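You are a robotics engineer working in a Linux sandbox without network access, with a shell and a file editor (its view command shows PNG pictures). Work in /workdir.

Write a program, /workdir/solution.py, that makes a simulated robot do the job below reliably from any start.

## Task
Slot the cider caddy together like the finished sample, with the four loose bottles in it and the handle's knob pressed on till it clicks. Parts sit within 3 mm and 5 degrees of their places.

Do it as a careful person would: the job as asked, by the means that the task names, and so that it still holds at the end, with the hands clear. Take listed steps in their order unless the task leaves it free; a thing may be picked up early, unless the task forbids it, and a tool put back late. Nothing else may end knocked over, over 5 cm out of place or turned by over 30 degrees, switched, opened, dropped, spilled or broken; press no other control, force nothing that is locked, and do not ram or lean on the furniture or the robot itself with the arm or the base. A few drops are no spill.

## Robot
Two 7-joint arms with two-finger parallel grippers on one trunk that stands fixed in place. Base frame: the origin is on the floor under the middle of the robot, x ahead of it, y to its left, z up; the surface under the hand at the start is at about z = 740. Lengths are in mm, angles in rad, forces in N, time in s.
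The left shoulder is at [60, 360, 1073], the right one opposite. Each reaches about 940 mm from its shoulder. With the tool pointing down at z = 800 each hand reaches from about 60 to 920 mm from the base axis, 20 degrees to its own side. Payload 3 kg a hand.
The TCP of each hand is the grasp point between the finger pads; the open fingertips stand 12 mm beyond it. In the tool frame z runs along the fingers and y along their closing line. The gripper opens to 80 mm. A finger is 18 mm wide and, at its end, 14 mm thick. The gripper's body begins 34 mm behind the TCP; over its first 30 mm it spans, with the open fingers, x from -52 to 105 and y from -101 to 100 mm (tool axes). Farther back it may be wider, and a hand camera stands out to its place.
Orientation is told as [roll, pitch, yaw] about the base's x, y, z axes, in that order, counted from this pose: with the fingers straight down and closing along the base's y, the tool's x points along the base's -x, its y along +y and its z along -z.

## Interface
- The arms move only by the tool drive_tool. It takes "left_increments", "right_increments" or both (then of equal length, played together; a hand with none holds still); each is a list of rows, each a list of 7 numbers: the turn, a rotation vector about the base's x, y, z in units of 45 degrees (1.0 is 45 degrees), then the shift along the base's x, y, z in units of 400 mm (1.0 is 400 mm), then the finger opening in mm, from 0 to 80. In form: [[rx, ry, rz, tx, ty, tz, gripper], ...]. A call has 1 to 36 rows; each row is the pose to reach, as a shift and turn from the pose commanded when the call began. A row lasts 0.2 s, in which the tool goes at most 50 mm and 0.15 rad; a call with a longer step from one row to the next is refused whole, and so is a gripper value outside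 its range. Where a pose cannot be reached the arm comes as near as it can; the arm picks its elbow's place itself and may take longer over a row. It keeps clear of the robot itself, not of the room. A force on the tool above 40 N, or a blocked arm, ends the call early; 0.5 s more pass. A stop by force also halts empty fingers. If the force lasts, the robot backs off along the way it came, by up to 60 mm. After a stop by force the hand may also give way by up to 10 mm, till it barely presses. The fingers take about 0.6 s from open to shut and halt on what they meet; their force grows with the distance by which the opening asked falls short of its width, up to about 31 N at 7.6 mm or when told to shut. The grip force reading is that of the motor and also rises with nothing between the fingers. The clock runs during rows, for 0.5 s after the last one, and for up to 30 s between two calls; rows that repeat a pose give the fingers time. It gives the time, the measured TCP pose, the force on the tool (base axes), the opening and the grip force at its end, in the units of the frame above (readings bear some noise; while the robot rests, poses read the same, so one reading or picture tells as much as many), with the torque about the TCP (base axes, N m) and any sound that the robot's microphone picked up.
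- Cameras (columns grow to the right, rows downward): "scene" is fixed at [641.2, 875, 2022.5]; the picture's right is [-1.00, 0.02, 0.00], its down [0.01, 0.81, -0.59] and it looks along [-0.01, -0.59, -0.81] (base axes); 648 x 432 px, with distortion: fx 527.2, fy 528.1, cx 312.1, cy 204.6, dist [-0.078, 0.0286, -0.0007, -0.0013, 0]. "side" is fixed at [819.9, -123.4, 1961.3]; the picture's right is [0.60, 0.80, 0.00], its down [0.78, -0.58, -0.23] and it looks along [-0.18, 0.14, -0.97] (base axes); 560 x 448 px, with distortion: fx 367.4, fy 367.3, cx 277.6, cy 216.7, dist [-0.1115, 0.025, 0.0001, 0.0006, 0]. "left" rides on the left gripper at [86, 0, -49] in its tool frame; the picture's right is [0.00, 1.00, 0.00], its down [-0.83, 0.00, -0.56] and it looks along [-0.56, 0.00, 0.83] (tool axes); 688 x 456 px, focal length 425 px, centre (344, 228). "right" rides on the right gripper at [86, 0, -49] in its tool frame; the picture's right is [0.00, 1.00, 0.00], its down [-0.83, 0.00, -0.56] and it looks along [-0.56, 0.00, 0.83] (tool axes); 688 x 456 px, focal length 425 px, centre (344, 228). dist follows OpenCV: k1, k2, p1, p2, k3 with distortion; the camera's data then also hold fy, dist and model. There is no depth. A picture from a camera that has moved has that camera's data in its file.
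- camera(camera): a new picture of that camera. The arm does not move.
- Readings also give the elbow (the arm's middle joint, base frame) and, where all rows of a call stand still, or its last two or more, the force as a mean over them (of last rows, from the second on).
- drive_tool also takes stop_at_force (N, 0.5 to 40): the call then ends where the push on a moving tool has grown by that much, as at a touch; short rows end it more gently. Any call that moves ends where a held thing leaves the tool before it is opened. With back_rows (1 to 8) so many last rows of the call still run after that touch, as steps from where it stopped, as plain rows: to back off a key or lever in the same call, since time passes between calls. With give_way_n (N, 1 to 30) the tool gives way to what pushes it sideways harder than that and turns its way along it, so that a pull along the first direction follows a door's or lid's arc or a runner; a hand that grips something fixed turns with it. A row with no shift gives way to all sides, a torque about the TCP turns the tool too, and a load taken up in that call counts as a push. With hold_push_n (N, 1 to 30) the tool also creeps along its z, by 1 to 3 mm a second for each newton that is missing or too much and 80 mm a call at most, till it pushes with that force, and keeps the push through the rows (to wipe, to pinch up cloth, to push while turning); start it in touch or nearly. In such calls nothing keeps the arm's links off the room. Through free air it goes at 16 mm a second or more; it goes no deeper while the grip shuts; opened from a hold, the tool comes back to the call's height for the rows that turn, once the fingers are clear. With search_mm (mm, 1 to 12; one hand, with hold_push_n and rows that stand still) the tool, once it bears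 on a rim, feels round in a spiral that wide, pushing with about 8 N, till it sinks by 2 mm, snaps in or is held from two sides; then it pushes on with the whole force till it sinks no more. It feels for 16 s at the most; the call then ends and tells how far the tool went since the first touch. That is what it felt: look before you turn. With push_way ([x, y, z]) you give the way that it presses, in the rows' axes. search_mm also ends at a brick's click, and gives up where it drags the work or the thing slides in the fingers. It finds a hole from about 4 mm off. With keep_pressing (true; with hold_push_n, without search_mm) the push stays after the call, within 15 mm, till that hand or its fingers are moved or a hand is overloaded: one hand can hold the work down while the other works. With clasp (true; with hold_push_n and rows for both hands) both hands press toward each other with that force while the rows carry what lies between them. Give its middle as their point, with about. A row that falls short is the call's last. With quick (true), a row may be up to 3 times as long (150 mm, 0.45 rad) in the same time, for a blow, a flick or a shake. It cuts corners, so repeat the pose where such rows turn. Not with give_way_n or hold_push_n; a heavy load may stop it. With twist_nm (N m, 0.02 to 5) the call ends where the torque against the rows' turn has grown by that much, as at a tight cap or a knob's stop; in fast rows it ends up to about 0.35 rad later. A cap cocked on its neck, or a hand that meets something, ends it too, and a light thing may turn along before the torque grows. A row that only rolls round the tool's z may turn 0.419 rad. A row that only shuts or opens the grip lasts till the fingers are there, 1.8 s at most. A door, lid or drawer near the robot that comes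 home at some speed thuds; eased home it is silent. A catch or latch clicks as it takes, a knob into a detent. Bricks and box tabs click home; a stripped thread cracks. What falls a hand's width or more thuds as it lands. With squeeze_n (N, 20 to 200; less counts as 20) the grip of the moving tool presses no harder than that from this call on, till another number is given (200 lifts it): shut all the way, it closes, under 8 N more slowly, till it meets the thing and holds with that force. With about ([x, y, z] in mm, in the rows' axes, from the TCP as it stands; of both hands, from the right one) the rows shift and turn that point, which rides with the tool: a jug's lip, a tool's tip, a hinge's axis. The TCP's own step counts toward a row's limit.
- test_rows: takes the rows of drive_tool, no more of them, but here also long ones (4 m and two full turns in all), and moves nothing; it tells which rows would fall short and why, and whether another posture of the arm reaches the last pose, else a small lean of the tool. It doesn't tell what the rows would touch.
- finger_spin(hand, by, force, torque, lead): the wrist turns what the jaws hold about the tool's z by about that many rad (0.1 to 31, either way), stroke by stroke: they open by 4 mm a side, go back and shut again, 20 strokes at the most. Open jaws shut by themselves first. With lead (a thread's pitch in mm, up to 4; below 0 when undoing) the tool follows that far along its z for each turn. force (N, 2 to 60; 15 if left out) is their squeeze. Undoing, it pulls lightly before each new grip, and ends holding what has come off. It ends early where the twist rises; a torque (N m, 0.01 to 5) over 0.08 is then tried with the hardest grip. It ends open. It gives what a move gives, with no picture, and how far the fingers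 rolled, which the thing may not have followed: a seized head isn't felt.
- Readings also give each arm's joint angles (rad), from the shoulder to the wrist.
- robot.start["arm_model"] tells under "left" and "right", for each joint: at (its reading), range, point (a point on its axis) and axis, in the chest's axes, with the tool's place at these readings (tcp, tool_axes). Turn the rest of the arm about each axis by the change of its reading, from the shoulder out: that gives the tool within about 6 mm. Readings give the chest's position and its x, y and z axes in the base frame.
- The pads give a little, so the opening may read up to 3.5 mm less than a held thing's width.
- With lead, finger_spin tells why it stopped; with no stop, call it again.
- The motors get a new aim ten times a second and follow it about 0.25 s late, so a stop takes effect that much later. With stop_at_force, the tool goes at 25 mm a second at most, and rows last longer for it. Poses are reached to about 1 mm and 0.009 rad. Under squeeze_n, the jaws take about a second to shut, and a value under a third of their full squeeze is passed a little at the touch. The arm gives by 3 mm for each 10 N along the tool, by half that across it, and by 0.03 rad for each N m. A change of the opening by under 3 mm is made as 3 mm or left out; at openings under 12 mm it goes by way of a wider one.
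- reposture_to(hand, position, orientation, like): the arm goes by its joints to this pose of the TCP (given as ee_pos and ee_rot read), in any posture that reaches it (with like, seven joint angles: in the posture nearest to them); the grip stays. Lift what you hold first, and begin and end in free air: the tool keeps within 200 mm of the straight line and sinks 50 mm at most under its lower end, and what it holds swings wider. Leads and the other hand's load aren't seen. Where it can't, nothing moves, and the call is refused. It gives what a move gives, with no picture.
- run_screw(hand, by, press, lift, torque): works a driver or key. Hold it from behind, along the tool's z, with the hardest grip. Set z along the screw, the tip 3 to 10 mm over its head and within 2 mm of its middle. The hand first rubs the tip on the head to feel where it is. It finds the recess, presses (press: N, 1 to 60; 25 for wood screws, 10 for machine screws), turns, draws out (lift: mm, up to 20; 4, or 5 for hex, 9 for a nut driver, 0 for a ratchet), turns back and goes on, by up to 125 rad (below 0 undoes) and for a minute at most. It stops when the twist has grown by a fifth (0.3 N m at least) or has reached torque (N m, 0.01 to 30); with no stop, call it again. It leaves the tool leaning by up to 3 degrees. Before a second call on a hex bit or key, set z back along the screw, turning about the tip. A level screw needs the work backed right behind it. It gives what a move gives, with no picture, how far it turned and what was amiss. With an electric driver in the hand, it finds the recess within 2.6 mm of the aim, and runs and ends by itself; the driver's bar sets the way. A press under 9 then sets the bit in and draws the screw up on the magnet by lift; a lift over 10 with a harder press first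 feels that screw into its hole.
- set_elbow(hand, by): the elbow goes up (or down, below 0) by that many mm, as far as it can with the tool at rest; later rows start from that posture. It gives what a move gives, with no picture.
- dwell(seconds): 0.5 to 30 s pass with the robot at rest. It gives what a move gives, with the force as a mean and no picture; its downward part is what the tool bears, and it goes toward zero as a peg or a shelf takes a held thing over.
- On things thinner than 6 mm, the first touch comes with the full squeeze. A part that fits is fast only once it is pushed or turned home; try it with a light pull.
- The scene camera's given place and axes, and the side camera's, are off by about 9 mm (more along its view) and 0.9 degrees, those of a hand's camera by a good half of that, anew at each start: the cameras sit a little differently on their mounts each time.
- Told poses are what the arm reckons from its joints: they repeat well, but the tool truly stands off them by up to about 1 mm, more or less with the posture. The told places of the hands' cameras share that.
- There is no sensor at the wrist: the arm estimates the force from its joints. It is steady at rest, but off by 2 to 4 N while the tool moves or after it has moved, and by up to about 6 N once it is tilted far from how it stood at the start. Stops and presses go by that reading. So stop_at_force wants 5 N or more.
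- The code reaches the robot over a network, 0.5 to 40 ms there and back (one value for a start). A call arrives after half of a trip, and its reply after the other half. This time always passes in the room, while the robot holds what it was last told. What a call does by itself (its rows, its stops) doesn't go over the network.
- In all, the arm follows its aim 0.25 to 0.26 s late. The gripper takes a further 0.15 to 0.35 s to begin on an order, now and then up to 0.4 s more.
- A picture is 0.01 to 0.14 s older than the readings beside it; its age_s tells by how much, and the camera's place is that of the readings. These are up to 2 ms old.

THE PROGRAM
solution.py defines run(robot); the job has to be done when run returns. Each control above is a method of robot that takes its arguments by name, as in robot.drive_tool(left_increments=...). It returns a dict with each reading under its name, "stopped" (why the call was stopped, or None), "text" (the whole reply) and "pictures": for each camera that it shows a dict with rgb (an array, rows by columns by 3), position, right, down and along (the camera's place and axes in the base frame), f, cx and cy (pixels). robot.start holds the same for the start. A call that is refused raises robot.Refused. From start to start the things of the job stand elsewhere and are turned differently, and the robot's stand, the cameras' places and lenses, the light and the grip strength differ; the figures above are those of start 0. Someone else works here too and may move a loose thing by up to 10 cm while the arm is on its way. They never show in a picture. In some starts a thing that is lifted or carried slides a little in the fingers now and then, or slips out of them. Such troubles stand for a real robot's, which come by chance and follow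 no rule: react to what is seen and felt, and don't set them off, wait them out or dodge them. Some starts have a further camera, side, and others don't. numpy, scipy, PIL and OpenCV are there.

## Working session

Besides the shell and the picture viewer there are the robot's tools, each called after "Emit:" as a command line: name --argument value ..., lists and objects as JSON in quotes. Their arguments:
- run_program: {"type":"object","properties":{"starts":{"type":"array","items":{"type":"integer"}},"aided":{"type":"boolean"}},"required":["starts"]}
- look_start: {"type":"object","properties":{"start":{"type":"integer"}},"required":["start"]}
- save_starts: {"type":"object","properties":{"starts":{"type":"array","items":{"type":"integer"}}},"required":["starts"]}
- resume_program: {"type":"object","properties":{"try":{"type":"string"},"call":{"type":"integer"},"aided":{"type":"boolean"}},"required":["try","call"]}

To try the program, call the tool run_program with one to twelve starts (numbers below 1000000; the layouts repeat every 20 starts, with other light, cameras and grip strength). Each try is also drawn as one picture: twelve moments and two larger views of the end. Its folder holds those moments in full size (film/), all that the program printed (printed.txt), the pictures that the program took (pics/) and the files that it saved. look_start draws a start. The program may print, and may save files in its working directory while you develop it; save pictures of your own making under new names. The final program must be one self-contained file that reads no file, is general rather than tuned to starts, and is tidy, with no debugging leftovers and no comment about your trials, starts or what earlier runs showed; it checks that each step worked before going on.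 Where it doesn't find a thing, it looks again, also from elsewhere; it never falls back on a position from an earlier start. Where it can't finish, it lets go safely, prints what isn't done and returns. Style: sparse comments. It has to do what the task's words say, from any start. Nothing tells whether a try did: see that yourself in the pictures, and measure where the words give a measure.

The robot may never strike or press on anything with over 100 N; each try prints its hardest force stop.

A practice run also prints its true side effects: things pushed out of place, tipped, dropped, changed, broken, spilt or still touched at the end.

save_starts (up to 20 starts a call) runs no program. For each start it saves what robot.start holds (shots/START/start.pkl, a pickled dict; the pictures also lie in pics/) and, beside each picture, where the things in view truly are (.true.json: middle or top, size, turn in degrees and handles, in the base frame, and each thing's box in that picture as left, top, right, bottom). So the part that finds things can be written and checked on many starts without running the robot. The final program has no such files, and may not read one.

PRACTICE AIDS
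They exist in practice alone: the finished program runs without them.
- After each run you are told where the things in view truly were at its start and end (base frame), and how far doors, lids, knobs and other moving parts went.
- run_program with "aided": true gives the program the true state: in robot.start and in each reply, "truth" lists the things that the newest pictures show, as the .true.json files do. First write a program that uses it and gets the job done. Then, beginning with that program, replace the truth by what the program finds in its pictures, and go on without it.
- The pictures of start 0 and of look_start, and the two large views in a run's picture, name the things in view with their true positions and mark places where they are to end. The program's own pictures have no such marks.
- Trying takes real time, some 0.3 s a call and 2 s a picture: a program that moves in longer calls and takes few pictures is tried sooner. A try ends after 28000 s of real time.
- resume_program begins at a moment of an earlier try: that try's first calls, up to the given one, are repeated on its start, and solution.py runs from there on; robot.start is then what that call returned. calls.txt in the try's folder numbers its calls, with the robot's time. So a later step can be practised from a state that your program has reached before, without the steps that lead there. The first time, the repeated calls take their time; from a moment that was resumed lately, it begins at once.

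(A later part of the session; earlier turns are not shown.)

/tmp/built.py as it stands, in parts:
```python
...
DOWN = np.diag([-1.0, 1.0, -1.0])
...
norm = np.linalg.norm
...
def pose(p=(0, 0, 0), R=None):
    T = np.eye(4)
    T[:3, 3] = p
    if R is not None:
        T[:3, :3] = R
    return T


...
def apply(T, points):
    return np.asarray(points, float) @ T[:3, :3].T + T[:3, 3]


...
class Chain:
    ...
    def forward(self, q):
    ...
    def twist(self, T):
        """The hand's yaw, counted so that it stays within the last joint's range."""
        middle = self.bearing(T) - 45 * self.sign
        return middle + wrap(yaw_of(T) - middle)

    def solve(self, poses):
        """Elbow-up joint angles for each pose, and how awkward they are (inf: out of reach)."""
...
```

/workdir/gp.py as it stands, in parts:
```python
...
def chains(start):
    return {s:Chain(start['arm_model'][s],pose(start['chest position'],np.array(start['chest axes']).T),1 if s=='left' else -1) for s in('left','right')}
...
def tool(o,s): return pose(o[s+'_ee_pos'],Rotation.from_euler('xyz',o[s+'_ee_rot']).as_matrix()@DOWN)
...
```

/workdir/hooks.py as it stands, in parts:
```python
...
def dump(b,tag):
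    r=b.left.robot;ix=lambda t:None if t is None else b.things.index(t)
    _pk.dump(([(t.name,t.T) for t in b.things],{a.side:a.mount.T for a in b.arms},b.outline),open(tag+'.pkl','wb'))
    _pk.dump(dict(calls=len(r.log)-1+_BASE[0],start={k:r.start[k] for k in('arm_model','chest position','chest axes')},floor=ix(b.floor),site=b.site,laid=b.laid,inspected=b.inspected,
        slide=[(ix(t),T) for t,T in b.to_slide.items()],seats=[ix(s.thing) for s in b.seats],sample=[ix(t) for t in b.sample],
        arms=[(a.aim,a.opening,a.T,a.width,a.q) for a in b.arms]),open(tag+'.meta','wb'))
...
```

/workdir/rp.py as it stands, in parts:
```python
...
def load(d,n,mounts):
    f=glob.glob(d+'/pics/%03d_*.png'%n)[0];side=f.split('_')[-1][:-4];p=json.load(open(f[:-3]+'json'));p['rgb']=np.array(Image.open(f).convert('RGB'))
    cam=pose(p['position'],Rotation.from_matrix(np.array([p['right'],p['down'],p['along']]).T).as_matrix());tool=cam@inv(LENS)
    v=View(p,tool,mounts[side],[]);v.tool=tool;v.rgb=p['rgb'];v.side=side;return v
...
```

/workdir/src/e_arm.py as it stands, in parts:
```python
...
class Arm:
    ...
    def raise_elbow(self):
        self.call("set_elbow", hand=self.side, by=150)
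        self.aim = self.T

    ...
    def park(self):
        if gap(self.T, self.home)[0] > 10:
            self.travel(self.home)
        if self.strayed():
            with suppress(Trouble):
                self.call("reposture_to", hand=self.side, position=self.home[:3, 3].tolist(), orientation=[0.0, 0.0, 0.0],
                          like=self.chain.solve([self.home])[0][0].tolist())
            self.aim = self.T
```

View /tmp/pick.png

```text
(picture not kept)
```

```bash
cd /workdir && sed -n 2296,2648p solution.py
```

```text
            return False
        return shift < (2.0 if seat.shape is BOTTLE else 2.7) and degrees < 4

    def adopt(self, thing):
        """Counts a thing as part of the caddy if it is in an open seat, or well on its way in; returns whether it did."""
        for seat in self.seats:
            if self.laid and seat.shape is thing.shape and not seat.thing:
                T = nearest_twin(thing.shape, thing.T, self.goal(seat))
                short = self.short(seat, thing)
                shift, degrees = gap(shifted(T, short * self.inward(seat)), self.goal(seat))
                if -12 < short < seat.depth and shift < 6 + short / 8 and degrees < 10:
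                    seat.thing, seat.corrections, thing.T = thing, 0, T
                    return True
        return False

    def lay_floor(self):
        """Clears a site for the work and puts the floor there."""
        if self.site is None:
            self.floor = self.loose(FLOOR)[0]
            self.site, self.to_slide = self.choose_site()
        if any(self.shift(thing) for thing in self.crowd(self.site)):
            return
        for stand, goal in self.to_slide.items():
            if norm(stand.p - goal[:3, 3]) < 6 or self.slide(stand, goal):
                del self.to_slide[stand]
            return
        plan = self.plan(self.floor, self.site, UP, limit=20)
        if not self.stands_at(self.site):
            if not plan.arm:
                raise Stuck("no way to move the caddy's floor")
            self.pick(plan)
            return self.set_down(plan.arm, self.site @ plan.put)
        self.floor.T = nearest_twin(FLOOR, self.floor.T, self.site)
        self.laid = True

    def tool_for(self, arm, seat, twin, step):
        return shifted(self.goal(seat) @ twin, step) @ inv(arm.hold)

    def look(self, arm):
        views = [arm.snap(), arm.other.snap()]
        self.watch(arm, views)
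        if arm.held.shape is not BOTTLE or arm.held.p[2] > TABLE + 60:
            self.watch_load(arm, views)

    def watch_seat(self, arm, seat, twin):
        self.send_watcher(arm, self.goal(seat), self.going(self.tool_for(arm, seat, twin, 0 * Z), self.way(seat)))

    def line_up(self, arm, seat, twin, step):
        """Brings the held part to an offset from its place, by what both cameras have just shown."""
        for _ in range(3):
            tool = self.tool_for(arm, seat, twin, step)
            shift, degrees = gap(arm.held.T, tool @ arm.hold)
            arm.settle(tool)
            if shift < 2 and degrees < 1:
                return
            self.look(arm)

    def push_home(self, arm, seat, twin, aside=0 * Z):
        """Takes the held part the last of its way; returns whether it got there."""
        if seat.shape is KNOB:
            return self.press(arm, seat, twin)
        if seat.shape is HANDLE:
            self.back_up(arm, -END_X - 6, -1, 32, self.tool_for(arm, seat, twin, 0 * Z), lean=16)
        if seat.shape is END and arm.held.p[2] > TABLE + 3:
            arm.feel(-11 * Z, 6, 1.0)
            arm.settle(shifted(arm.T, 0.2 * Z))
        extra, force, near = {END: (2.5, 7, 2.2), HANDLE: (0.0, 14, 2.2)}.get(seat.shape, (1.0, 7, 11))
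        for _ in range(2):
            home = (self.goal(seat)[:3, 3] + aside - arm.held.p) * [1, 1, seat.shape is not END]
            arm.feel(home + extra * self.inward(seat), force, 2.5)
            self.look(arm)
            short = self.short(seat, arm.held)
            if not 2.2 < short < 6:
                break
        if seat.shape is HANDLE:
            self.stand_off(arm.other, -1)
            self.watch_seat(arm, seat, twin)
        return short < near

    def draw_back(self, arm, seat, step):
        """Draws the held part straight back to an offset from its place."""
        arm.feel(self.short(seat, arm.held, step) * self.inward(seat), 10)
        self.look(arm)
        if self.short(seat, arm.held, step) < -6:
            thing = arm.held
            self.let_go(arm)
            raise Lost(thing, "is stuck on its way in")

    def insert(self, arm, seat, twin, station=0):
        """Takes the held part in from a station of its way; where it catches, draws it back and tries a little aside."""
        asides = list(ASIDE)
        self.look(arm)
        self.mind_hold(arm, self.goal(seat) @ twin)
        while asides:
            aside = self.floor.T[:3, :3] @ np.roll([*asides[0], 0], int(seat.shape in (END, HANDLE, KNOB)))
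            self.line_up(arm, seat, twin, self.way(seat)[station] + aside)
            if station == len(seat.way) - 1:
                if self.push_home(arm, seat, twin, aside):
                    return
            else:
                step = self.way(seat)[station + 1]
                arm.feel((self.tool_for(arm, seat, twin, step + aside) - arm.T)[:3, 3], 7)
                self.look(arm)
                if self.short(seat, arm.held, step) < 4:
                    station += 1
                    continue
            asides.pop(0)
            self.draw_back(arm, seat, self.way(seat)[station])
        arm.move(self.tool_for(arm, seat, twin, self.way(seat)[0]), speed=6)
        raise Trouble(f"the {seat.shape.name} does not go in")

    def back_up(self, arm, x, side, opening, last, lean=0):
        """Sets the other hand's fingers against the caddy on the handle's line, at x from this side.

        The arm will get as far as last; leaning the other hand away keeps the two wrists apart.
        """
        other, out = arm.other, side * self.floor.T[:3, 0]

        def stand(off, yaw):
            tips = pose(apply(self.floor.T, (x, 0, HOLE_Z - 8)) + off * out, turn(rad(lean) * np.cross(Z, out)))
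            return tips @ hand_pose(9.3 * out + 8 * Z, heading(self.floor.T) + yaw, 0, PAD)

        tools, their = [stand(0, yaw) for yaw in (0, 180)], (last, arm.chain.solve([last])[0][0])
        q, awkward = other.chain.solve(tools)
        yaw = 180 * np.argmin(awkward + [8 * ramp(other.apart(T, joints, opening, their=their), 40, 0) for T, joints in zip(tools, q)])
        off = next((off for off in range(12, 60, 4) if other.room(stand(off, yaw), self.caddy(), opening) > 6), 12)
        other.travel(shifted(stand(off, yaw), 45 * Z), opening)
        other.move(stand(off, yaw), speed=10)
        self.look(arm)
        other.settle(stand(off, yaw))
        other.feel(-off * out, 10, 2)

    def stand_off(self, arm, side):
        arm.move(shifted(arm.T, 12 * side * self.floor.T[:3, 0]), speed=4)
        arm.move(shifted(arm.T, 45 * Z), speed=12)

    def squeeze(self, arm, seat):
        """Brings both hands together along the handle, a little at a time, till the knob clicks or the push is too hard."""
        other, inward = arm.other, self.inward(seat)
        line, stand, idle = arm.T[:3, 3], other.T[:3, 3], (other.force - arm.force) @ inward / 2
        for _ in range(70):
            push, yielded = (other.force - arm.force) @ inward / 2 - idle, (other.T[:3, 3] - stand) @ inward
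            astray = np.cross(inward, np.cross(arm.T[:3, 3] - line, inward))
            if push > 32 or self.short(seat, arm.held) < -9:
                break
            reply = arm.drive_both(shifted(arm.aim, (1.0 if yielded < 1 else 0.4) * inward - 0.5 * astray),
                                   shifted(other.aim, -np.clip(0.5 * yielded + 0.3 * (push > 2), 0, 1) * inward))
            if clicked(reply):
                return True
        return False

    def press(self, arm, seat, twin):
        """Presses the knob on with the other hand behind the handle, then stands the ends upright; returns whether it clicked."""
        other, inward, home = arm.other, self.inward(seat), self.tool_for(arm, seat, twin, 0 * Z)
        if self.clicked:
            arm.settle(home)
        else:
            self.back_up(arm, seat.anchors[0].T[0, 3], 1, 0, home)
            self.look(arm)
            reply = arm.drive(arm.paced([self.tool_for(arm, seat, twin, -5 * inward)], 2), stop_at_force=8)
            self.clicked = clicked(reply) or (self.short(seat, arm.held) < 9 and self.squeeze(arm, seat))
            arm.drive_both(arm.T, shifted(other.T, 0.5 * inward))
            self.stand_off(other, 1)
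        if self.clicked:
            self.back_up(arm, END_X - 6, -1, 32, arm.T)
            self.stand_off(other, -1)
        self.watch_seat(arm, seat, twin)
        return self.clicked

    def leave(self, arm, seat):
        """Lets go of a part in its place and measures how it sits."""
        thing = arm.held
        self.let_go(arm)
        seat.thing, thing.T = thing, self.goal(seat)
        play = {thing: 2 * PLAY[thing.shape]}
        if not shows(self.watch(arm, [arm.snap(), arm.other.snap()], play), thing):
            thing.T = self.goal(seat)
            if not may_be_there(self.watch(arm, self.look_round([thing], 170 + thing.shape.radius, 2), play), thing):
                seat.thing = None
                raise Lost(thing)

    def fill(self, seat, plan):
        arm = plan.arm
        self.pick(plan)
        arm.travel(self.tool_for(arm, seat, plan.put, self.way(seat)[0]))
        self.watch_seat(arm, seat, plan.put)
        self.insert(arm, seat, plan.put)
        self.leave(arm, seat)

    def correct(self, seat):
        """Takes hold of a part that sits askew or short of its place and eases it home."""
        thing, far = seat.thing, self.short(seat, seat.thing) > 6
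        seat.corrections += 1
        plan = self.plan(thing, self.goal(seat), self.way(seat) if far else [], limit=14, arms=self.arms_for(seat))
        if not plan.arm:
            return
        self.inspected = 0
        arm, twin = plan.arm, inv(self.goal(seat)) @ nearest_twin(seat.shape, self.goal(seat), thing.T @ plan.taken)
        self.take_hold(plan)
        seat.thing = None
        self.watch_seat(arm, seat, twin)
        self.look(arm)
        back = max(self.short(seat, thing), -3 * self.inward(seat)[2])
        arm.settle(self.tool_for(arm, seat, twin, -back * self.inward(seat)))
        if not self.push_home(arm, seat, twin) and far:
            self.draw_back(arm, seat, self.way(seat)[-1])
            self.insert(arm, seat, twin, len(seat.way) - 1)
        self.leave(arm, seat)

    def inspect(self):
        """Measures every part of the caddy from four sides."""
        views = self.look_round(self.caddy(), 300, 4)
        self.watch(self.right, views, {t: 2 * PLAY[t.shape] for t in self.caddy() if not self.hidden(t)})
        self.inspected = len(self.caddy())

    def make_way(self, plan, in_hand=False):
        return bool(plan.arm) and self.clear(self.sweep(plan, in_hand), plan.thing)

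    def serve(self, seat, plan):
        if plan.arm:
            self.fill(seat, plan)
        return bool(plan.arm)

    def work_on(self, seat):
        """Fills a seat, else makes room for that or brings a part within better reach; returns whether anything was done."""
        parts, goal, way = self.loose(seat.shape), self.goal(seat), self.way(seat)

        def handover(ignored):
            return min((self.plan_handover(t, goal, way, ignored, arms=self.arms_for(seat)) for t in parts), key=lambda plan: plan.cost)

        if self.serve(seat, self.plan_seat(seat)) or self.make_way(self.plan_seat(seat, self.small())):
            return True
        onwards = self.onwards(seat)
        return bool(onwards) and (
            self.make_way(onwards[0], in_hand=True)
            or (seat.shape not in BOARDS and any(self.regrasp(t, onwards) for t in parts))
            or self.serve(seat, self.plan_seat(seat, leeway=6)) or self.serve(seat, handover(()))
            or (seat.shape in BOARDS and any(self.regrasp(t, onwards) for t in parts))
            or any(self.regrasp(t, onwards, both_hands=True) for t in parts)
            or any(self.make_way(plan) for t in parts for arm in self.arms for plan in self.takes(arm, t, self.small())[:1])
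            or self.serve(seat, self.plan_seat(seat, leeway=20)) or any(self.drag(t) for t in parts)
            or any(self.clear([Thing(SPACE, at(*t.middle[:2], TABLE))], t) for t in parts) or any(self.drag(t, True) for t in parts))

    def advance(self):
        """Does the next step; returns False when none is left."""
        if not self.laid:
            self.lay_floor()
            return True
        seats, self.site = self.open_seats(), self.floor.T
        if (not seats or seats[0].shape is HANDLE) and self.inspected != len(self.caddy()):
            self.inspect()
        for seat in self.seats:
            if seat.thing and seat.corrections < 2 and not self.sits(seat):
                self.correct(seat)
                return True
        if seats and not any(self.work_on(seat) for seat in seats):
            raise Stuck(f"no way to bring the {seats[0].shape.name} to its place")
        return bool(seats)

    def put_away(self, arm):
        """Puts down what an arm holds, wherever there is room."""
        thing, arm.grasp = arm.held, Grasp(inv(arm.hold), arm.grasp.width)
        arm.feel(40 * Z, 10, 5)
        self.park(arm.other)
        for lie in lies(thing.shape):
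            for spot in self.spots(thing, lie, [Thing(WORK, self.site)]):
                twin = self.putting(arm, arm.grasp, thing.shape, spot, UP, arm.obstacles())[1]
                if twin is not None:
                    with suppress(NoWay):
                        return self.set_down(arm, spot @ twin)
        raise Stuck(f"no place to put the {thing.name} down")

    def free_hands(self):
        """Empties the hands and lifts them clear."""
        for arm in sorted(self.arms, key=lambda arm: bool(arm.held)):
            if arm.held and not self.adopt(arm.held):
                self.put_away(arm)
            elif arm.opening == 0 and arm.width > 3:
                arm.held = None
                arm.grip(min(arm.width + 14, 80))
            if arm.T[2, 3] < TABLE + 260:
                arm.feel(-50 * arm.T[:3, 2], 10, 5)
                arm.feel(Z * max(1, TABLE + 260 - arm.T[2, 3]), 10, 5)

    def recover(self):
        """Frees the hands and finds what is missing, and whatever that has knocked."""
        self.free_hands()
        sought = []
        while self.missing:
            thing, point = self.missing[0], self.missing[0].middle
            for seat in self.seats:
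                seat.thing = None if seat.thing is thing else seat.thing
            views = self.find_caddy() if thing is self.floor and len(self.caddy()) > 1 else self.find_again(thing)
            self.adopt(thing)
            sought.append(self.missing.pop(0))
            self.missing += [t for t in self.review(point, views) if t not in sought + self.missing]

    def learn_from(self, trouble):
        """Notes what has to be sought, and shuns a grasp that has failed."""
        plan, self.attempt = self.attempt, None
        if isinstance(trouble, Lost) and trouble.thing not in self.missing:
            self.missing.append(trouble.thing)
        if plan and not (isinstance(trouble, Slipped) and plan.grasp in GRASPS[plan.thing.shape]):
            self.misses.update([(plan.thing, plan.arm), (plan.thing, plan.arm, plan.grasp)])

    def build(self):
        troubled, setbacks = False, 0
        for _ in range(90):
            try:
                if troubled or self.missing:
                    self.recover()
                troubled, self.attempt, self.known_takes = False, None, {}
                if not self.advance():
                    return
            except Trouble as trouble:
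                print(f"Setback: {trouble}.")
                self.learn_from(trouble)
                troubled, setbacks = True, setbacks + 1
                if setbacks > 20:
                    break
        raise Stuck("too many setbacks")

    def withdraw(self):
        """Lets go of what is still held, on whatever lies below, and takes both hands clear."""
        with suppress(Trouble, Stuck):
            self.free_hands()
        for arm in self.arms:
            with suppress(Trouble):
                if arm.held:
                    arm.feel(Z * (TABLE - arm.T[2, 3]), 6)
                    self.let_go(arm)
        for arm in self.arms:
            with suppress(Trouble):
                self.park(arm)

    def report(self):
        for seat in self.seats:
            if not seat.thing:
                print(f"Not done: one {seat.shape.name} is not in the caddy.")
            elif np.any(np.array(self.error(seat)) > (3, 5)):
                print(f"Not done: one {seat.shape.name} sits %.1f mm and %.1f degrees off its place." % self.error(seat))
        print("The knob clicked home." if self.clicked else "Not done: the knob has not clicked home.")


def run(robot):
    job = Job(robot)
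    try:
        job.survey()
        job.build()
    except Exception as reason:
        print(f"Cannot go on: {reason}.")
    job.withdraw()
    job.report()
```

```bash
cd /workdir && cat gp.py | head -40; ls runs/*/log.pkl | wc -l; python3 - <<'EOF'
import pickle
L=pickle.load(open('/workdir/runs/030_start103/log.pkl','rb'))
print(type(L),len(L))
for e in L[:8]:
    print(str(e)[:900]); print()
EOF
cat hooks.py | head -80
```

```text
from rp import *
import os
def chains(start):
    return {s:Chain(start['arm_model'][s],pose(start['chest position'],np.array(start['chest axes']).T),1 if s=='left' else -1) for s in('left','right')}
def gapq(ch,ql,qr):
    a,b=ch['left'].links(np.array(ql)),ch['right'].links(np.array(qr))
    return (norm(a[:,None]-b,axis=2)-Chain.BALLS[:,None]-Chain.BALLS).min()
def tool(o,s): return pose(o[s+'_ee_pos'],Rotation.from_euler('xyz',o[s+'_ee_rot']).as_matrix()@DOWN)
if __name__=='__main__':
  for f in sorted(glob.glob('runs/02[0-8]_start*/log.pkl')):
    log=pickle.load(open(f,'rb'))
    if 'arm_model' not in log[0][2] or len(log)<500: continue
    ch=chains(log[0][2])
    if '028' in f:
        ql,qr=[-2.386,-0.497,2.754,1.808,0.244,0.883,-1.595],[0.956,0.391,-0.522,2.005,0.257,0.813,-1.0]
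        print('blocked case: gap',gapq(ch,ql,qr))
    rows=[(gapq(ch,o['left_joint angles'],o['right_joint angles']),i,o) for i,(n,k,o) in enumerate(log) if o and n=='drive_tool' and norm(np.subtract(o['left_ee_pos'],o['right_ee_pos']))<215]
    if not rows: continue
    g,i,o=min(rows,key=lambda r:r[0]);L,R=tool(o,'left'),tool(o,'right')
    gm=gapq(ch,ch['left'].solve([L])[0][0],ch['right'].solve([R])[0][0]);d=(L-R)[:3,3]
    print(f[5:-8],'gap %.0f model %.0f'%(g,gm),'call',i,'mid',np.round((L+R)[:2,3]/2),'dir %.0f dist %.0f'%(np.degrees(np.arctan2(d[1],d[0])),norm(d)),'q1',o['left_joint angles'][0],o['right_joint angles'][0],'elb',o['left_elbow'][1],o['right_elbow'][1],'MEET' if any('other arm' in o['text'] for n,k,o in log if o and n=='drive_tool') else '')
70
<class 'list'> 239
('start', {}, {'stopped': None, 'text': 'taken', 'time_s': 970.5, 'left_ee_pos': [610.4, 148.0, 1151.3], 'left_ee_rot': [-0.002, -0.169, -1.398], 'left_force': [0.1, -1.7, 0.9], 'left_ft_torque': [0.2, 0.02, -0.01], 'left_width': 80.0, 'left_gripper_force': 0.1, 'left_joint angles': [0.086, 0.038, 0.243, 1.838, 0.152, 1.19, -1.122], 'left_elbow': [149.9, 332.0, 1385.9], 'right_ee_pos': [645.3, -51.4, 934.0], 'right_ee_rot': [0.003, 0.009, 1.023], 'right_force': [1.7, -1.0, -0.2], 'right_ft_torque': [0.23, 0.35, -0.18], 'right_width': 39.8, 'right_gripper_force': 0.1, 'right_joint angles': [0.721, 0.508, -0.267, 1.738, 0.161, 0.927, -0.635], 'right_elbow': [241.7, -228.9, 1310.1], 'chest position': [-0.0, 0.1, 1073.0], 'chest axes': [[1.0, 0.0, 0.0], [0.0, 1.0, 0.0], [0.0, 0.0, 1.0]], 'taken': '', 'truth': [{'name': 'caddy floor', 'centre': [622.0, -9.0, 754.0], 'size': [232.0, 128.0, 28.

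('test_rows', {'left_increments': [[0.00792453143312941, 0.0046437882308970405, 0.05408292751282611, -0.024954235831447704, 0.03622643680149452, -0.002356797435584781, 80.0], [0.014417325831519697, 0.006148626836436407, 0.10972491768130628, -0.0499932983314477, 0.07232018680149452, -0.004013047435585122, 80.0], [0.020851403949724043, 0.007940670151480547, 0.16536521547709343, -0.07503236083144771, 0.10841393680149451, -0.005669297435584895, 80.0], [0.027220411730727676, 0.010018916842615301, 0.2210030412929302, -0.10007142333144771, 0.1445076868014945, -0.007325547435585235, 80.0], [0.03351798251576113, 0.012382363221906868, 0.2766376124239189, -0.1251104858314477, 0.1806014368014945, -0.008981797435585009, 80.0], [0.0397377328514586, 0.015030002527304883, 0.33226814205370825, -0.1501495483314477, 0.21669518680149452, -0.010638047435584781, 80.0], [0.04587325827019701, 0.0179608241820432

('drive_tool', {'left_increments': [[0.004144859904381924, 0.0007723316997805698, 0.03454406897226428, -0.015556605307406813, 0.02242976090876688, -0.0010427290764192776, 80.0], [0.012370184113831298, 0.0026541131904141055, 0.10363144919948813, -0.04666981592222015, 0.06728928272630064, -0.0031281872292572644, 80.0], [0.024524222995697308, 0.006315624104258446, 0.20725777937810655, -0.0933396318444406, 0.13457856545260127, -0.006256374458514529, 80.0], [0.04032179347210337, 0.012752363605533421, 0.3454093633954889, -0.15556605307406757, 0.2242976090876688, -0.01042729076419107, 80.0], [0.055562766536796565, 0.020950325478040675, 0.4835303748492868, -0.21779247430369453, 0.3140166527227363, -0.014598207069867612, 80.0], [0.07014743287677032, 0.030892307578016285, 0.6216082432784905, -0.2800188955333215, 0.403735696357804, -0.018769123375544153, 80.0], [0.0839746692055194, 0.04256083926541

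('test_rows', {'right_increments': [[-0.00899263695447302, 0.004909215474210646, 0.0038707862652062465, -0.018429262171416383, -0.00560356413340589, 0.03507524599861796, 40.0], [-0.018000131265469788, 0.009791215879892314, 0.00774144777976671, -0.03617102434283282, -0.01070712826681179, 0.07033799199723631, 40.0], [-0.027022441970768075, 0.01464597877244043, 0.011611859789571357, -0.05391278651424955, -0.01581069240021769, 0.10560073799585439, 40.0], [-0.03605952810494567, 0.019473481704071854, 0.015481897533579845, -0.07165454868566598, -0.02091425653362357, 0.14086348399447246, 40.0], [-0.045111348697458115, 0.024273702222824108, 0.019351436240358826, -0.08939631085708243, -0.02601782066702949, 0.17612622999309083, 40.0], [-0.05417786277070673, 0.029046617871570198, 0.02322035112461472, -0.10713807302849915, -0.031121384800435373, 0.2113889759917089, 40.0], [-0.06325902933809759, 0.033

('drive_tool', {'right_increments': [[-0.005993438462819964, 0.003275833104340028, 0.0025805318774233116, -0.01188513311427755, -0.003444042755603931, 0.023492872332411992, 80.0], [-0.018000131265469673, 0.009791215879892116, 0.007741447779766746, -0.03565539934283293, -0.010332128266811793, 0.07047861699723626, 80.0], [-0.036059528104945594, 0.019473481704071725, 0.01548189753357988, -0.07131079868566616, -0.020664256533623585, 0.1409572339944728, 80.0], [-0.054177862770706686, 0.029046617871570132, 0.023220351124614756, -0.10696619802849909, -0.03099638480043538, 0.21143585099170906, 80.0], [-0.06325902933809753, 0.033792206187049215, 0.027088517383729666, -0.12479389769991542, -0.036162448933841275, 0.2466751594903272, 80.0], [-0.06932126041235898, 0.036940738782738604, 0.029666817346720175, -0.13667903081419325, -0.03960649168944521, 0.27016803182273946, 80.0], [-0.07235480740209058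,

('camera', {'camera': 'right'}, {'stopped': None, 'text': 'taken', 'taken': '', 'truth': [{'name': 'caddy floor', 'centre': [622.0, -9.0, 754.0], 'size': [232.0, 128.0, 28.0], 'yaw': 74.0, 'tilt': 0, 'foot_top_z': [740.0, 768.0]}, {'name': 'caddy divider', 'centre': [621.0, -9.0, 798.0], 'size': [126.0, 8.0, 60.0], 'yaw': -107.0, 'tilt': 0, 'foot_top_z': [768.0, 828.0]}, {'name': 'caddy divider', 'centre': [621.0, -8.0, 798.0], 'size': [126.0, 8.0, 60.0], 'yaw': -17.0, 'tilt': 180, 'foot_top_z': [768.0, 828.0]}, {'name': 'caddy end', 'centre': [643.0, 60.0, 841.0], 'size': [176.0, 12.0, 202.0], 'yaw': -16.0, 'tilt': 0, 'foot_top_z': [740.0, 942.0]}, {'name': 'locking peg', 'centre': [646.0, 76.0, 770.0], 'size': [26.0, 20.0, 52.0], 'yaw': -16.0, 'tilt': 0, 'foot_top_z': [744.0, 796.0]}, {'name': 'caddy rail', 'centre': [688.0, -29.0, 815.0], 'size': [196.0, 8.0, 50.0], 'yaw': -107.0, 'ti

('test_rows', {'right_increments': [[0.0034429564055802886, 0.0002680631685363058, 0.1478433407805269, 0.011740494045858725, 0.008920113090633954, 0.0004551653410982226, 80.0], [0.0031949708924484317, 0.0004368513334026261, 0.29601208046696553, 0.02334291506321847, 0.01871884138083253, 0.0004243066739047663, 80.0], [0.002942332798521977, 0.0005783131824328996, 0.44418084112284045, 0.03494533608057822, 0.028517569671031088, 0.0003934480067118784, 80.0], [0.002686592603808306, 0.0006924791384830117, 0.5923496202442892, 0.04654775709793796, 0.038316297961229664, 0.0003625893395189905, 80.0], [0.002429299160513004, 0.0007793795809768607, 0.7405184154011524, 0.058150178115297706, 0.04811502625142824, 0.0003317306723255342, 80.0], [0.0021720066794087074, 0.0008390449827864461, 0.8886872242159647, 0.06975259913265745, 0.0579137545416268, 0.00030087200513264636, 80.0], [0.0019162818783211998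, 0.

('drive_tool', {'right_increments': [[-1.7414277193927865e-05, -6.413428357173054e-07, 0.04413077403567226, 0.003457998785717109, 0.002906307502051142, -2.297985855079787e-06, 80.0], [-5.216566862425378e-05, -3.734740774622394e-06, 0.13239232209047858, 0.010373996357151328, 0.008718922506153425, -6.893957564670927e-06, 80.0], [-0.00010394265108308956, -1.2898555659267738e-05, 0.26478464406917074, 0.02074799271430237, 0.017437845012306833, -1.3787915128773421e-05, 80.0], [-0.000171883178384348, -3.3552639644575527e-05, 0.44130773967204, 0.034579987857170806, 0.029063075020511402, -2.2979858547955702e-05, 80.0], [-0.00023794898147224428, -6.383535075284921e-05, 0.6178308346040278, 0.04841198300003896, 0.040688305028715954, -3.217180196713798e-05, 80.0], [-0.0003014501559267803, -0.00010373325083865213, 0.794353928584566, 0.06224397814290739, 0.05231353503692052, -4.136374538632026e-05, 80.



import pickle as _pk, time as _time, traceback as _tb
class _Log:
    def __init__(s,r): s._r=r; s.start=r.start; s.Refused=r.Refused; s.log=[('start',{},s._slim(r.start))]; s.pics=0
    def _slim(s,o): return {k:(v if k!='pictures' else {c:{a:b for a,b in p.items() if a!='rgb'} for c,p in v.items()}) for k,v in o.items()}
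    def __getattr__(s,n):
        def f(**k):
            try: o=getattr(s._r,n)(**k)
            except s.Refused as e:
                s.log.append((n,dict(k,why=str(e)),None)); raise
            s.log.append((n,k,s._slim(o)))
            if n=='camera': s.pics+=1
            elif n!='test_rows':
                ex=[(x+' '+str(o[x]))[:150] for x in o if not x.startswith(('left_','right_','chest')) and 'joints allow' not in x and x not in('stopped','text','time_s','truth','pictures','arm_model','stops so far') and 'changed by as much' not in str(o[x])]
                if ex: note('  REPLY',len(s.log)-1,ex)
            return o
        return f
_SH={s.name:s for s in (FLOOR,END,RAIL,PEG,RACK,REST,LOWER,UPPER,HOLDER,KNOB,HANDLE,BOTTLE)}
def dump(b,tag):
    r=b.left.robot;ix=lambda t:None if t is None else b.things.index(t)
    _pk.dump(([(t.name,t.T) for t in b.things],{a.side:a.mount.T for a in b.arms},b.outline),open(tag+'.pkl','wb'))
    _pk.dump(dict(calls=len(r.log)-1+_BASE[0],start={k:r.start[k] for k in('arm_model','chest position','chest axes')},floor=ix(b.floor),site=b.site,laid=b.laid,inspected=b.inspected,
        slide=[(ix(t),T) for t,T in b.to_slide.items()],seats=[ix(s.thing) for s in b.seats],sample=[ix(t) for t in b.sample],
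        arms=[(a.aim,a.opening,a.T,a.width,a.q) for a in b.arms]),open(tag+'.meta','wb'))
_BASE=[0]
def restore(robot,state):
    (th,ms,ol),meta=state;_BASE[0]=meta['calls']
    robot.start={**meta['start'],**{k:v for k,v in robot.start.items() if k!='arm_model'}}
    for h in('left','right'): robot.start.setdefault(h+'_ee_pos',[0,0,0]);robot.start.setdefault(h+'_ee_rot',[0,0,0]);robot.start.setdefault(h+'_force',[0,0,0]);robot.start.setdefault(h+'_width',0);robot.start.setdefault(h+'_joint angles',[0]*7)
    b=Job(robot);b.things+=[Thing(_SH[n],np.array(T)) for n,T in th];b.outline=np.array(ol,np.float32);b.sample=[b.things[k] for k in meta['sample']]
    for a,(aim,op,T,w,q) in zip(b.arms,meta['arms']): a.mount.T=np.array(ms[a.side]);a.opening=op;a.aim=np.array(aim);a.T=np.array(T);a.width=w;a.q=np.array(q)
    b.floor=b.things[meta.get('floor') or 0];b.site=None if meta['site'] is None else np.array(meta['site']);b.laid=meta['laid'];b.inspected=meta['inspected']
    b.to_slide={b.things[k]:np.array(T) for k,T in meta['slide']}
    for s,k in zip(b.seats,meta['seats']): s.thing=None if k is None else b.things[k]
    return b
_advance=Job.advance;_STEP=[0]
def _adv(b):
    r=b.left.robot;_STEP[0]+=1
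    if not (b.left.held or b.right.held): dump(b,'s%02d'%_STEP[0])
    note('--- step',_STEP[0],'call',len(r.log)-1+_BASE[0],'pic',r.pics,'cpu',round(_time.process_time()))
    return _advance(b)
Job.advance=_adv
_snap=Arm.snap
def _sn(a):
    v=_snap(a);v.pic=a.robot.pics-1;return v
Arm.snap=_sn
_hunt=Handler.hunt;_HN=[0]
def _h(b,thing,views,area):
    _HN[0]+=1;note('hunt',_HN[0],thing.name,thing.middle,'pics',[v.pic for v in views],'call',len(b.left.robot.log)-1+_BASE[0])
    _pk.dump(dict(thing=(thing.name,thing.T),things=[(t.name,t.T) for t in b.things],pics=[v.pic for v in views],area=area,mounts={a.side:a.mount.T for a in b.arms},outline=b.outline,
        hunches=[b.goal(s) for s in b.open_seats() if s.shape is thing.shape]),open('h%02d.pkl'%_HN[0],'wb'))
    return _hunt(b,thing,views,area)
Handler.hunt=_h
_move=Arm.move;_DROPPED=set();_RNG=[None]
def _mv(a,*w,speed=36.0,opening=None):
    P=globals().get('INJECT',{})
    if a.held and speed==30 and a.held not in _DROPPED and P:
        if _RNG[0] is None: _RNG[0]=np.random.default_rng(int(_time.time()*1000)%2**31)
        _DROPPED.add(a.held)
        if _RNG[0].random()<P.get(a.held.shape,0):
            poses=a.paced(w,speed);k=int(_RNG[0].uniform(.05,1)*len(poses));t=a.held
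            if k>0: a.drive(poses[:k])
            note('INJECT',t.name,t.middle,'low',round(t.lowest-TABLE),'call',len(a.robot.log)-1+_BASE[0])
            a.held=None;a.opening=min(80,a.width+12);a.drive((poses[k:]+poses[-1:]*3)[:3])
            raise Slipped(t)
    return _move(a,*w,speed=speed,opening=opening)
Arm.move=_mv
_init=Trouble.__init__
def _tinit(s,*a):
    Exception.__init__(s,*a);note('  raise',*a,[f.name for f in _tb.extract_stack()[-7:-1]])
Trouble.__init__=_tinit
_run=run
def run(robot):
    r=_Log(robot);NOTE_FILE[0]=open('notes.txt','w')
    try: _run(r)
    except Exception: print(_tb.format_exc()[-900:])
    finally: _pk.dump(r.log,open('log.pkl','wb'));_pk.dump(_WS,open('ws.pkl','wb'))
_WS=[]
def _rec(name):
```

```bash
cd /workdir && cat > el.py <<'EOF'
from gp import *
import collections
np.set_printoptions(precision=2,suppress=True,linewidth=200)
ch=None;data=[];txt=collections.Counter()
for f in sorted(glob.glob('runs/*/log.pkl')):
    log=pickle.load(open(f,'rb'))
    if 'arm_model' in log[0][2]: ch=chains(log[0][2])
    if ch is None: continue
    prev={}
    for i,(n,k,o) in enumerate(log):
        if not o: continue
        if n=='test_rows':
            import re
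            txt[re.sub(r'[-\d.]+','#',o['text'])[:200]]+=1
        for s in('left','right'):
            if s+'_joint angles' in o:
                if (s+'_increments' in k and n=='drive_tool') or n in('reposture_to','set_elbow'):
                    data.append((f[5:-8],i,n,s,tool(o,s),np.array(o[s+'_joint angles']),np.array(o[s+'_elbow']),prev.get(s),k.get(s+'_increments'),o['stopped']))
                prev[s]=(tool(o,s),np.array(o[s+'_joint angles']))
pickle.dump((data,ch),open('/tmp/el.pkl','wb'))
print(len(data))
for t,c in txt.most_common(12): print(c,t)
st=collections.Counter(re.sub(r'[-\d.]+','#',d[9])[:130] for d in data if d[9])
for t,c in st.most_common(22): print(c,t)
EOF
python3 el.py
```

```text
16096
4717 every row is in reach
17 right hand would fall short: row #, #, #, #, #, #, # (row #: joint # at its end (# is at the shoulder); short by # mm and # rad; another posture of the arm reaches the last pose)
16 left hand would fall short: row #, #, #, #, # (row #: the arm would meet the other arm; short by # mm and # rad; another posture of the arm reaches the last pose)
14 right hand would fall short: row #, #, #, #, #, #, #, # (row #: joint # at its end (# is at the shoulder); short by # mm and # rad; another posture of the arm reaches the last pose)
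13 left hand would fall short: row # (row #: the arm would meet the other arm; short by # mm and # rad; another posture of the arm reaches the last pose)
12 left hand would fall short: row #, #, #, #, #, # (row #: the arm would meet the other arm; short by # mm and # rad; another posture of the arm reaches the last pose)
9 left hand would fall short: row #, #, # (row #: the arm would meet the other arm; short by # mm and # rad; another posture of the arm reaches the last pose)
9 right hand would fall short: row #, #, #, #, # (row #: joint # at its end (# is at the shoulder); short by # mm and # rad; another posture of the arm reaches the last pose)
9 right hand would fall short: row #, #, #, #, #, #, #, #, # (row #: joint # at its end (# is at the shoulder); short by # mm and # rad; another posture of the arm reaches the last pose)
8 right hand would fall short: row #, # (row #: joint # at its end (# is at the shoulder); short by # mm and # rad; another posture of the arm reaches the last pose)
7 left hand would fall short: row #, #, #, # (row #: the arm would meet the other arm; short by # mm and # rad; another posture of the arm reaches the last pose)
6 left hand would fall short: row #, #, #, # (row #: joint #, # at its end (# is at the shoulder); short by # mm and # rad; another posture of the arm reaches the last pose)
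156 stopped in row # (right hand): the force on the tool changed by as much as was asked; the commanded pose now lies on the row's lin
127 stopped in row # (left hand): the force on the tool changed by as much as was asked; the commanded pose now lies on the row's line
10 stopped in row # (right hand): the held thing left the tool; the commanded pose is now the measured one
7 stopped in row # (left hand): the held thing left the tool; the commanded pose is now the measured one
2 stopped in row # (left hand): the force on the tool passed its limit at # N (the readings are from after the stop) (hand on the ot
2 stopped in row # (left hand): the force on the tool passed its limit at # N (the readings are from after the stop); the commanded 
```

```bash
cd /workdir && cat > el2.py <<'EOF'
from gp import *
np.set_printoptions(precision=2,suppress=True,linewidth=220)
data,ch=pickle.load(open('/tmp/el.pkl','rb'))
print(ch['right'].range.T, ch['right'].points, ch['right'].axes)
rows=[]
for s in('left','right'):
    D=[d for d in data if d[3]==s and int(d[0][:3])>=15]
    q,aw=ch[s].solve([d[4] for d in D])
    sg=ch[s].sign
    for d,qq,a in zip(D,q,aw):
        pts=ch[s].forward(qq[None])[2][0]
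        w=apply(d[4],-207*Z)-ch[s].shoulder
        rows.append((d[6][1]*sg,d[0],d[1],d[2],s,d[6],pts[3],norm(w),np.abs(qq-d[5]).max(),d[5],qq,a))
pickle.dump(rows,open('/tmp/el2.pkl','wb'))
rows.sort(key=lambda r:np.hypot(r[5][0]+30,r[5][1]))
print(len(rows))
for r in rows[:30]: print(r[1],r[2],r[3][:5],r[4][0],'elb',r[5].round(),'model',r[6].round(),'w %.0f dq %.2f'%(r[7],r[8]),r[9],'aw %.1f'%r[11])
dq=np.array([r[8] for r in rows]);print([(t,(dq>t).sum()) for t in(.3,.5,.7,1,1.5,2)])
de=np.array([norm(r[5]-r[6]) for r in rows]);print([(t,(de>t).sum()) for t in(30,60,100,150,200,300)])
T=pose([415.2,-448.9,999.4],Rotation.from_euler('xyz',[0.002,0.79,-2.653]).as_matrix()@DOWN)
q,a=ch['right'].solve([T]);print(q,a,ch['right'].forward(q)[2][0], ch['right'].twist(T))
print(ch['right'].forward(np.array([[1.552, 1.332, -2.051, 2.96, 1.801, 1.7, 1.216]]))[2][0])
EOF
python3 el2.py
```

```text
[[-2.86 -1.73 -2.86  0.1  -2.86 -0.58 -3.65]
 [ 2.86  1.73  2.86  3.04  2.86  3.12  2.08]] [[  60.  -359.9 1073. ]
 [  60.  -359.9 1073. ]
 [ -59.4 -372.1 1365.3]
 [  14.8 -353.8 1396.4]
 [ 364.3 -283.2 1231.7]
 [ 364.3 -283.2 1231.7]
 [ 450.9 -267.  1124.8]] [[ 0.    0.    1.  ]
 [-0.1   0.99  0.  ]
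 [-0.38 -0.04  0.93]
 [-0.22  0.97 -0.05]
 [ 0.79  0.15 -0.6 ]
 [-0.18  0.98 -0.  ]
 [ 0.   -0.   -1.  ]]
14200
021_start17 307 drive l elb [ -30.   46. 1089.] model [ 258.  214. 1288.] w 514 dq 1.83 [ 2.1   1.46 -1.33  2.15 -0.86 -0.37 -0.78] aw 0.8
021_start17 305 drive l elb [ -28.   46. 1055.] model [ 272.  200. 1262.] w 527 dq 1.76 [ 2.09  1.55 -1.29  2.11 -0.8  -0.37 -0.74] aw 1.1
021_start17 306 drive l elb [ -28.   46. 1055.] model [ 272.  200. 1262.] w 527 dq 1.76 [ 2.09  1.55 -1.29  2.11 -0.8  -0.38 -0.74] aw 1.1
023_start21 319 drive l elb [ -18.   50. 1139.] model [ 225.  123. 1226.] w 634 dq 1.48 [ 2.04  1.23 -1.04  1.81 -0.57  0.26 -1.11] aw 0.6
021_start17 303 drive l elb [ -47.   52. 1066.] model [ 263.  205. 1277.] w 510 dq 1.80 [ 2.15  1.52 -1.3   2.17 -0.82 -0.37 -0.73] aw 1.0
021_start17 304 drive l elb [ -49.   52. 1065.] model [ 263.  204. 1276.] w 510 dq 1.80 [ 2.15  1.52 -1.3   2.17 -0.82 -0.37 -0.73] aw 1.0
023_start21 321 drive l elb [   6.   42. 1121.] model [ 232.  118. 1208.] w 650 dq 1.41 [ 1.96  1.29 -1.03  1.73 -0.57  0.25 -1.11] aw 0.6
021_start17 302 drive l elb [ -50.   53. 1062.] model [ 263.  205. 1277.] w 509 dq 1.81 [ 2.16  1.54 -1.3   2.18 -0.81 -0.38 -0.73] aw 1.0
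022_start9 312 drive r elb [ -42.  -61. 1157.] model [ 261. -278. 1317.] w 432 dq 1.93 [ 2.13  1.17 -1.02  2.62  0.26  0.45 -1.25] aw 0.7
023_start21 323 drive l elb [  19.   38. 1112.] model [ 235.  115. 1198.] w 659 dq 1.37 [ 1.92  1.31 -1.02  1.69 -0.57  0.24 -1.11] aw 0.6
022_start9 313 drive r elb [ -43.  -61. 1157.] model [ 261. -278. 1317.] w 432 dq 1.93 [ 2.13  1.17 -1.02  2.62  0.26  0.45 -1.25] aw 0.7
023_start21 324 drive l elb [  20.   38. 1114.] model [ 236.  116. 1200.] w 657 dq 1.38 [ 1.92  1.31 -1.02  1.69 -0.57  0.23 -1.11] aw 0.6
021_start17 300 drive l elb [ -64.   58. 1070.] model [ 255.  207. 1286.] w 498 dq 1.83 [ 2.21  1.51 -1.31  2.22 -0.83 -0.36 -0.72] aw 0.9
023_start21 327 drive l elb [  34.   40. 1130.] model [ 239.  125. 1212.] w 658 dq 1.39 [ 1.87  1.26 -1.03  1.68 -0.6   0.22 -1.15] aw 0.6
022_start9 310 drive r elb [ -60.  -70. 1165.] model [ 251. -272. 1323.] w 433 dq 1.97 [ 2.2   1.15 -1.06  2.62  0.25  0.52 -1.25] aw 0.7
023_start21 325 drive l elb [  38.   35. 1101.] model [ 241.  112. 1186.] w 668 dq 1.35 [ 1.85  1.35 -1.01  1.63 -0.57  0.22 -1.11] aw 0.6
023_start21 326 drive l elb [  38.   35. 1101.] model [ 241.  112. 1186.] w 669 dq 1.34 [ 1.85  1.35 -1.02  1.63 -0.57  0.22 -1.11] aw 0.6
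022_start9 311 drive r elb [ -61.  -71. 1166.] model [ 250. -272. 1324.] w 433 dq 1.97 [ 2.2   1.15 -1.06  2.62  0.25  0.53 -1.25] aw 0.7
022_start9 309 drive r elb [ -61.  -71. 1166.] model [ 250. -272. 1323.] w 433 dq 1.97 [ 2.2   1.15 -1.06  2.62  0.25  0.53 -1.25] aw 0.7
022_start9 314 drive r elb [ -59.  -74. 1178.] model [ 225. -286. 1345.] w 417 dq 2.03 [ 2.21  1.13 -1.13  2.67  0.24  0.49 -1.31] aw 0.9
022_start9 307 drive r elb [ -72.  -78. 1171.] model [ 243. -269. 1328.] w 432 dq 2.00 [ 2.25  1.14 -1.08  2.62  0.25  0.56 -1.25] aw 0.7
021_start17 298 drive l elb [ -89.   70. 1096.] model [ 238.  214. 1304.] w 477 dq 1.90 [ 2.29  1.44 -1.32  2.3  -0.88 -0.33 -0.72] aw 0.8
021_start4 281 drive l elb [  60.   36. 1111.] model [ 226.  100. 1180.] w 729 dq 1.83 [ 1.78  1.31 -0.98  1.31  0.68  0.52  0.68] aw 0.8
022_start9 305 drive r elb [ -88.  -92. 1187.] model [ 227. -263. 1336.] w 440 dq 2.04 [ 2.32  1.1  -1.15  2.59  0.22  0.69 -1.23] aw 0.5
021_start4 283 drive l elb [  81.   34. 1081.] model [ 228.   90. 1149.] w 743 dq 1.83 [ 1.72  1.4  -0.99  1.19  0.71  0.53  0.69] aw 1.1
022_start11 150 drive r elb [ -19. -120. 1280.] model [ 133. -306. 1387.] w 519 dq 1.48 [-0.92 -0.86  1.57  2.27  0.93  0.73  0.12] aw 0.0
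025_start39 311 drive l elb [  73.   63. 1209.] model [ 260.  178. 1256.] w 635 dq 1.62 [ 1.74  0.96 -0.84  1.84  0.22  0.25  0.96] aw 1.9
023_start34 278 drive l elb [  72.   75. 1233.] model [ 209.  110. 1221.] w 652 dq 0.90 [ 1.63  0.82 -0.36  1.75 -0.92  1.13 -0.73] aw 0.2
021_start4 287 drive l elb [  95.   35. 1067.] model [ 227.   85. 1130.] w 752 dq 1.77 [ 1.68  1.45 -0.99  1.12  0.7   0.55  0.73] aw 1.3
021_start4 286 drive l elb [  96.   35. 1067.] model [ 227.   85. 1129.] w 753 dq 1.77 [ 1.67  1.45 -0.99  1.11  0.7   0.55  0.73] aw 1.3
[(0.3, np.int64(10603)), (0.5, np.int64(7825)), (0.7, np.int64(5720)), (1, np.int64(3381)), (1.5, np.int64(1495)), (2, np.int64(699))]
[(30, np.int64(10198)), (60, np.int64(7312)), (100, np.int64(4531)), (150, np.int64(2431)), (200, np.int64(1299)), (300, np.int64(295))]
[[-0.31 -0.61 -0.04  2.97  1.27  0.56  1.26]] [inf] [[  60.   -359.9  1073.  ]
 [  60.   -359.9  1073.  ]
 [-111.21 -304.27 1332.68]
 [ -47.72 -328.1  1379.68]
 [ 262.95 -434.67 1164.3 ]
 [ 262.95 -434.67 1164.3 ]
 [ 352.42 -482.13 1069.78]] -152.05347763819816
[[  60.   -359.9  1073.  ]
 [  60.   -359.9  1073.  ]
 [  65.75  -52.93 1147.71]
 [ 138.74  -63.3  1184.76]
 [ 265.21 -434.69 1166.46]
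 [ 265.21 -434.69 1166.46]
 [ 352.3  -482.22 1069.78]]
```

```bash
cd /workdir && cat runs/032_start110/pics/448_scene.json; echo; cat runs/032_start110/pics/449_side.json; echo; python3 - <<'EOF'
from PIL import Image
d='/workdir/runs/032_start110/pics/'
a=Image.open(d+'448_scene.png');b=Image.open(d+'449_side.png');print(a.size,b.size)
im=Image.new('RGB',(1800,900))
im.paste(a.crop((0,0,330,165)).resize((990,495),Image.LANCZOS),(0,0))
im.paste(b.crop((b.size[0]-200,20,b.size[0],245+150)).resize((480,900),Image.LANCZOS),(1000,0))
im.save('/tmp/c.png')
EOF
ls runs/032_start110/film
```

```text
{"position": [1209.5, -150.8, 1732.5], "right": [0.1857, 0.9826, 0.0], "down": [0.8012, -0.1514, -0.5789], "along": [-0.5688, 0.1075, -0.8154], "f": 504.7, "cx": 312.1, "cy": 204.6, "fy": 505.5, "dist": [-0.078, 0.0286, -0.0007, -0.0013, 0], "model": "radial", "age_s": 0.043}
{"position": [501.3, 306.6, 1837.8], "right": [-0.8856, -0.4644, 0.0], "down": [-0.4409, 0.8408, -0.3141], "along": [0.1459, -0.2782, -0.9494], "f": 339.2, "cx": 277.6, "cy": 216.7, "fy": 339.1, "dist": [-0.1115, 0.025, 0.0001, 0.0006, 0], "model": "radial", "age_s": 0.045}
(648, 432) (560, 448)
00_0s.png
01_24s.png
02_54s.png
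03_105s.png
04_133s.png
05_187s.png
06_252s.png
07_315s.png
08_395s.png
09_493s.png
10_611s.png
11_681s.png
```

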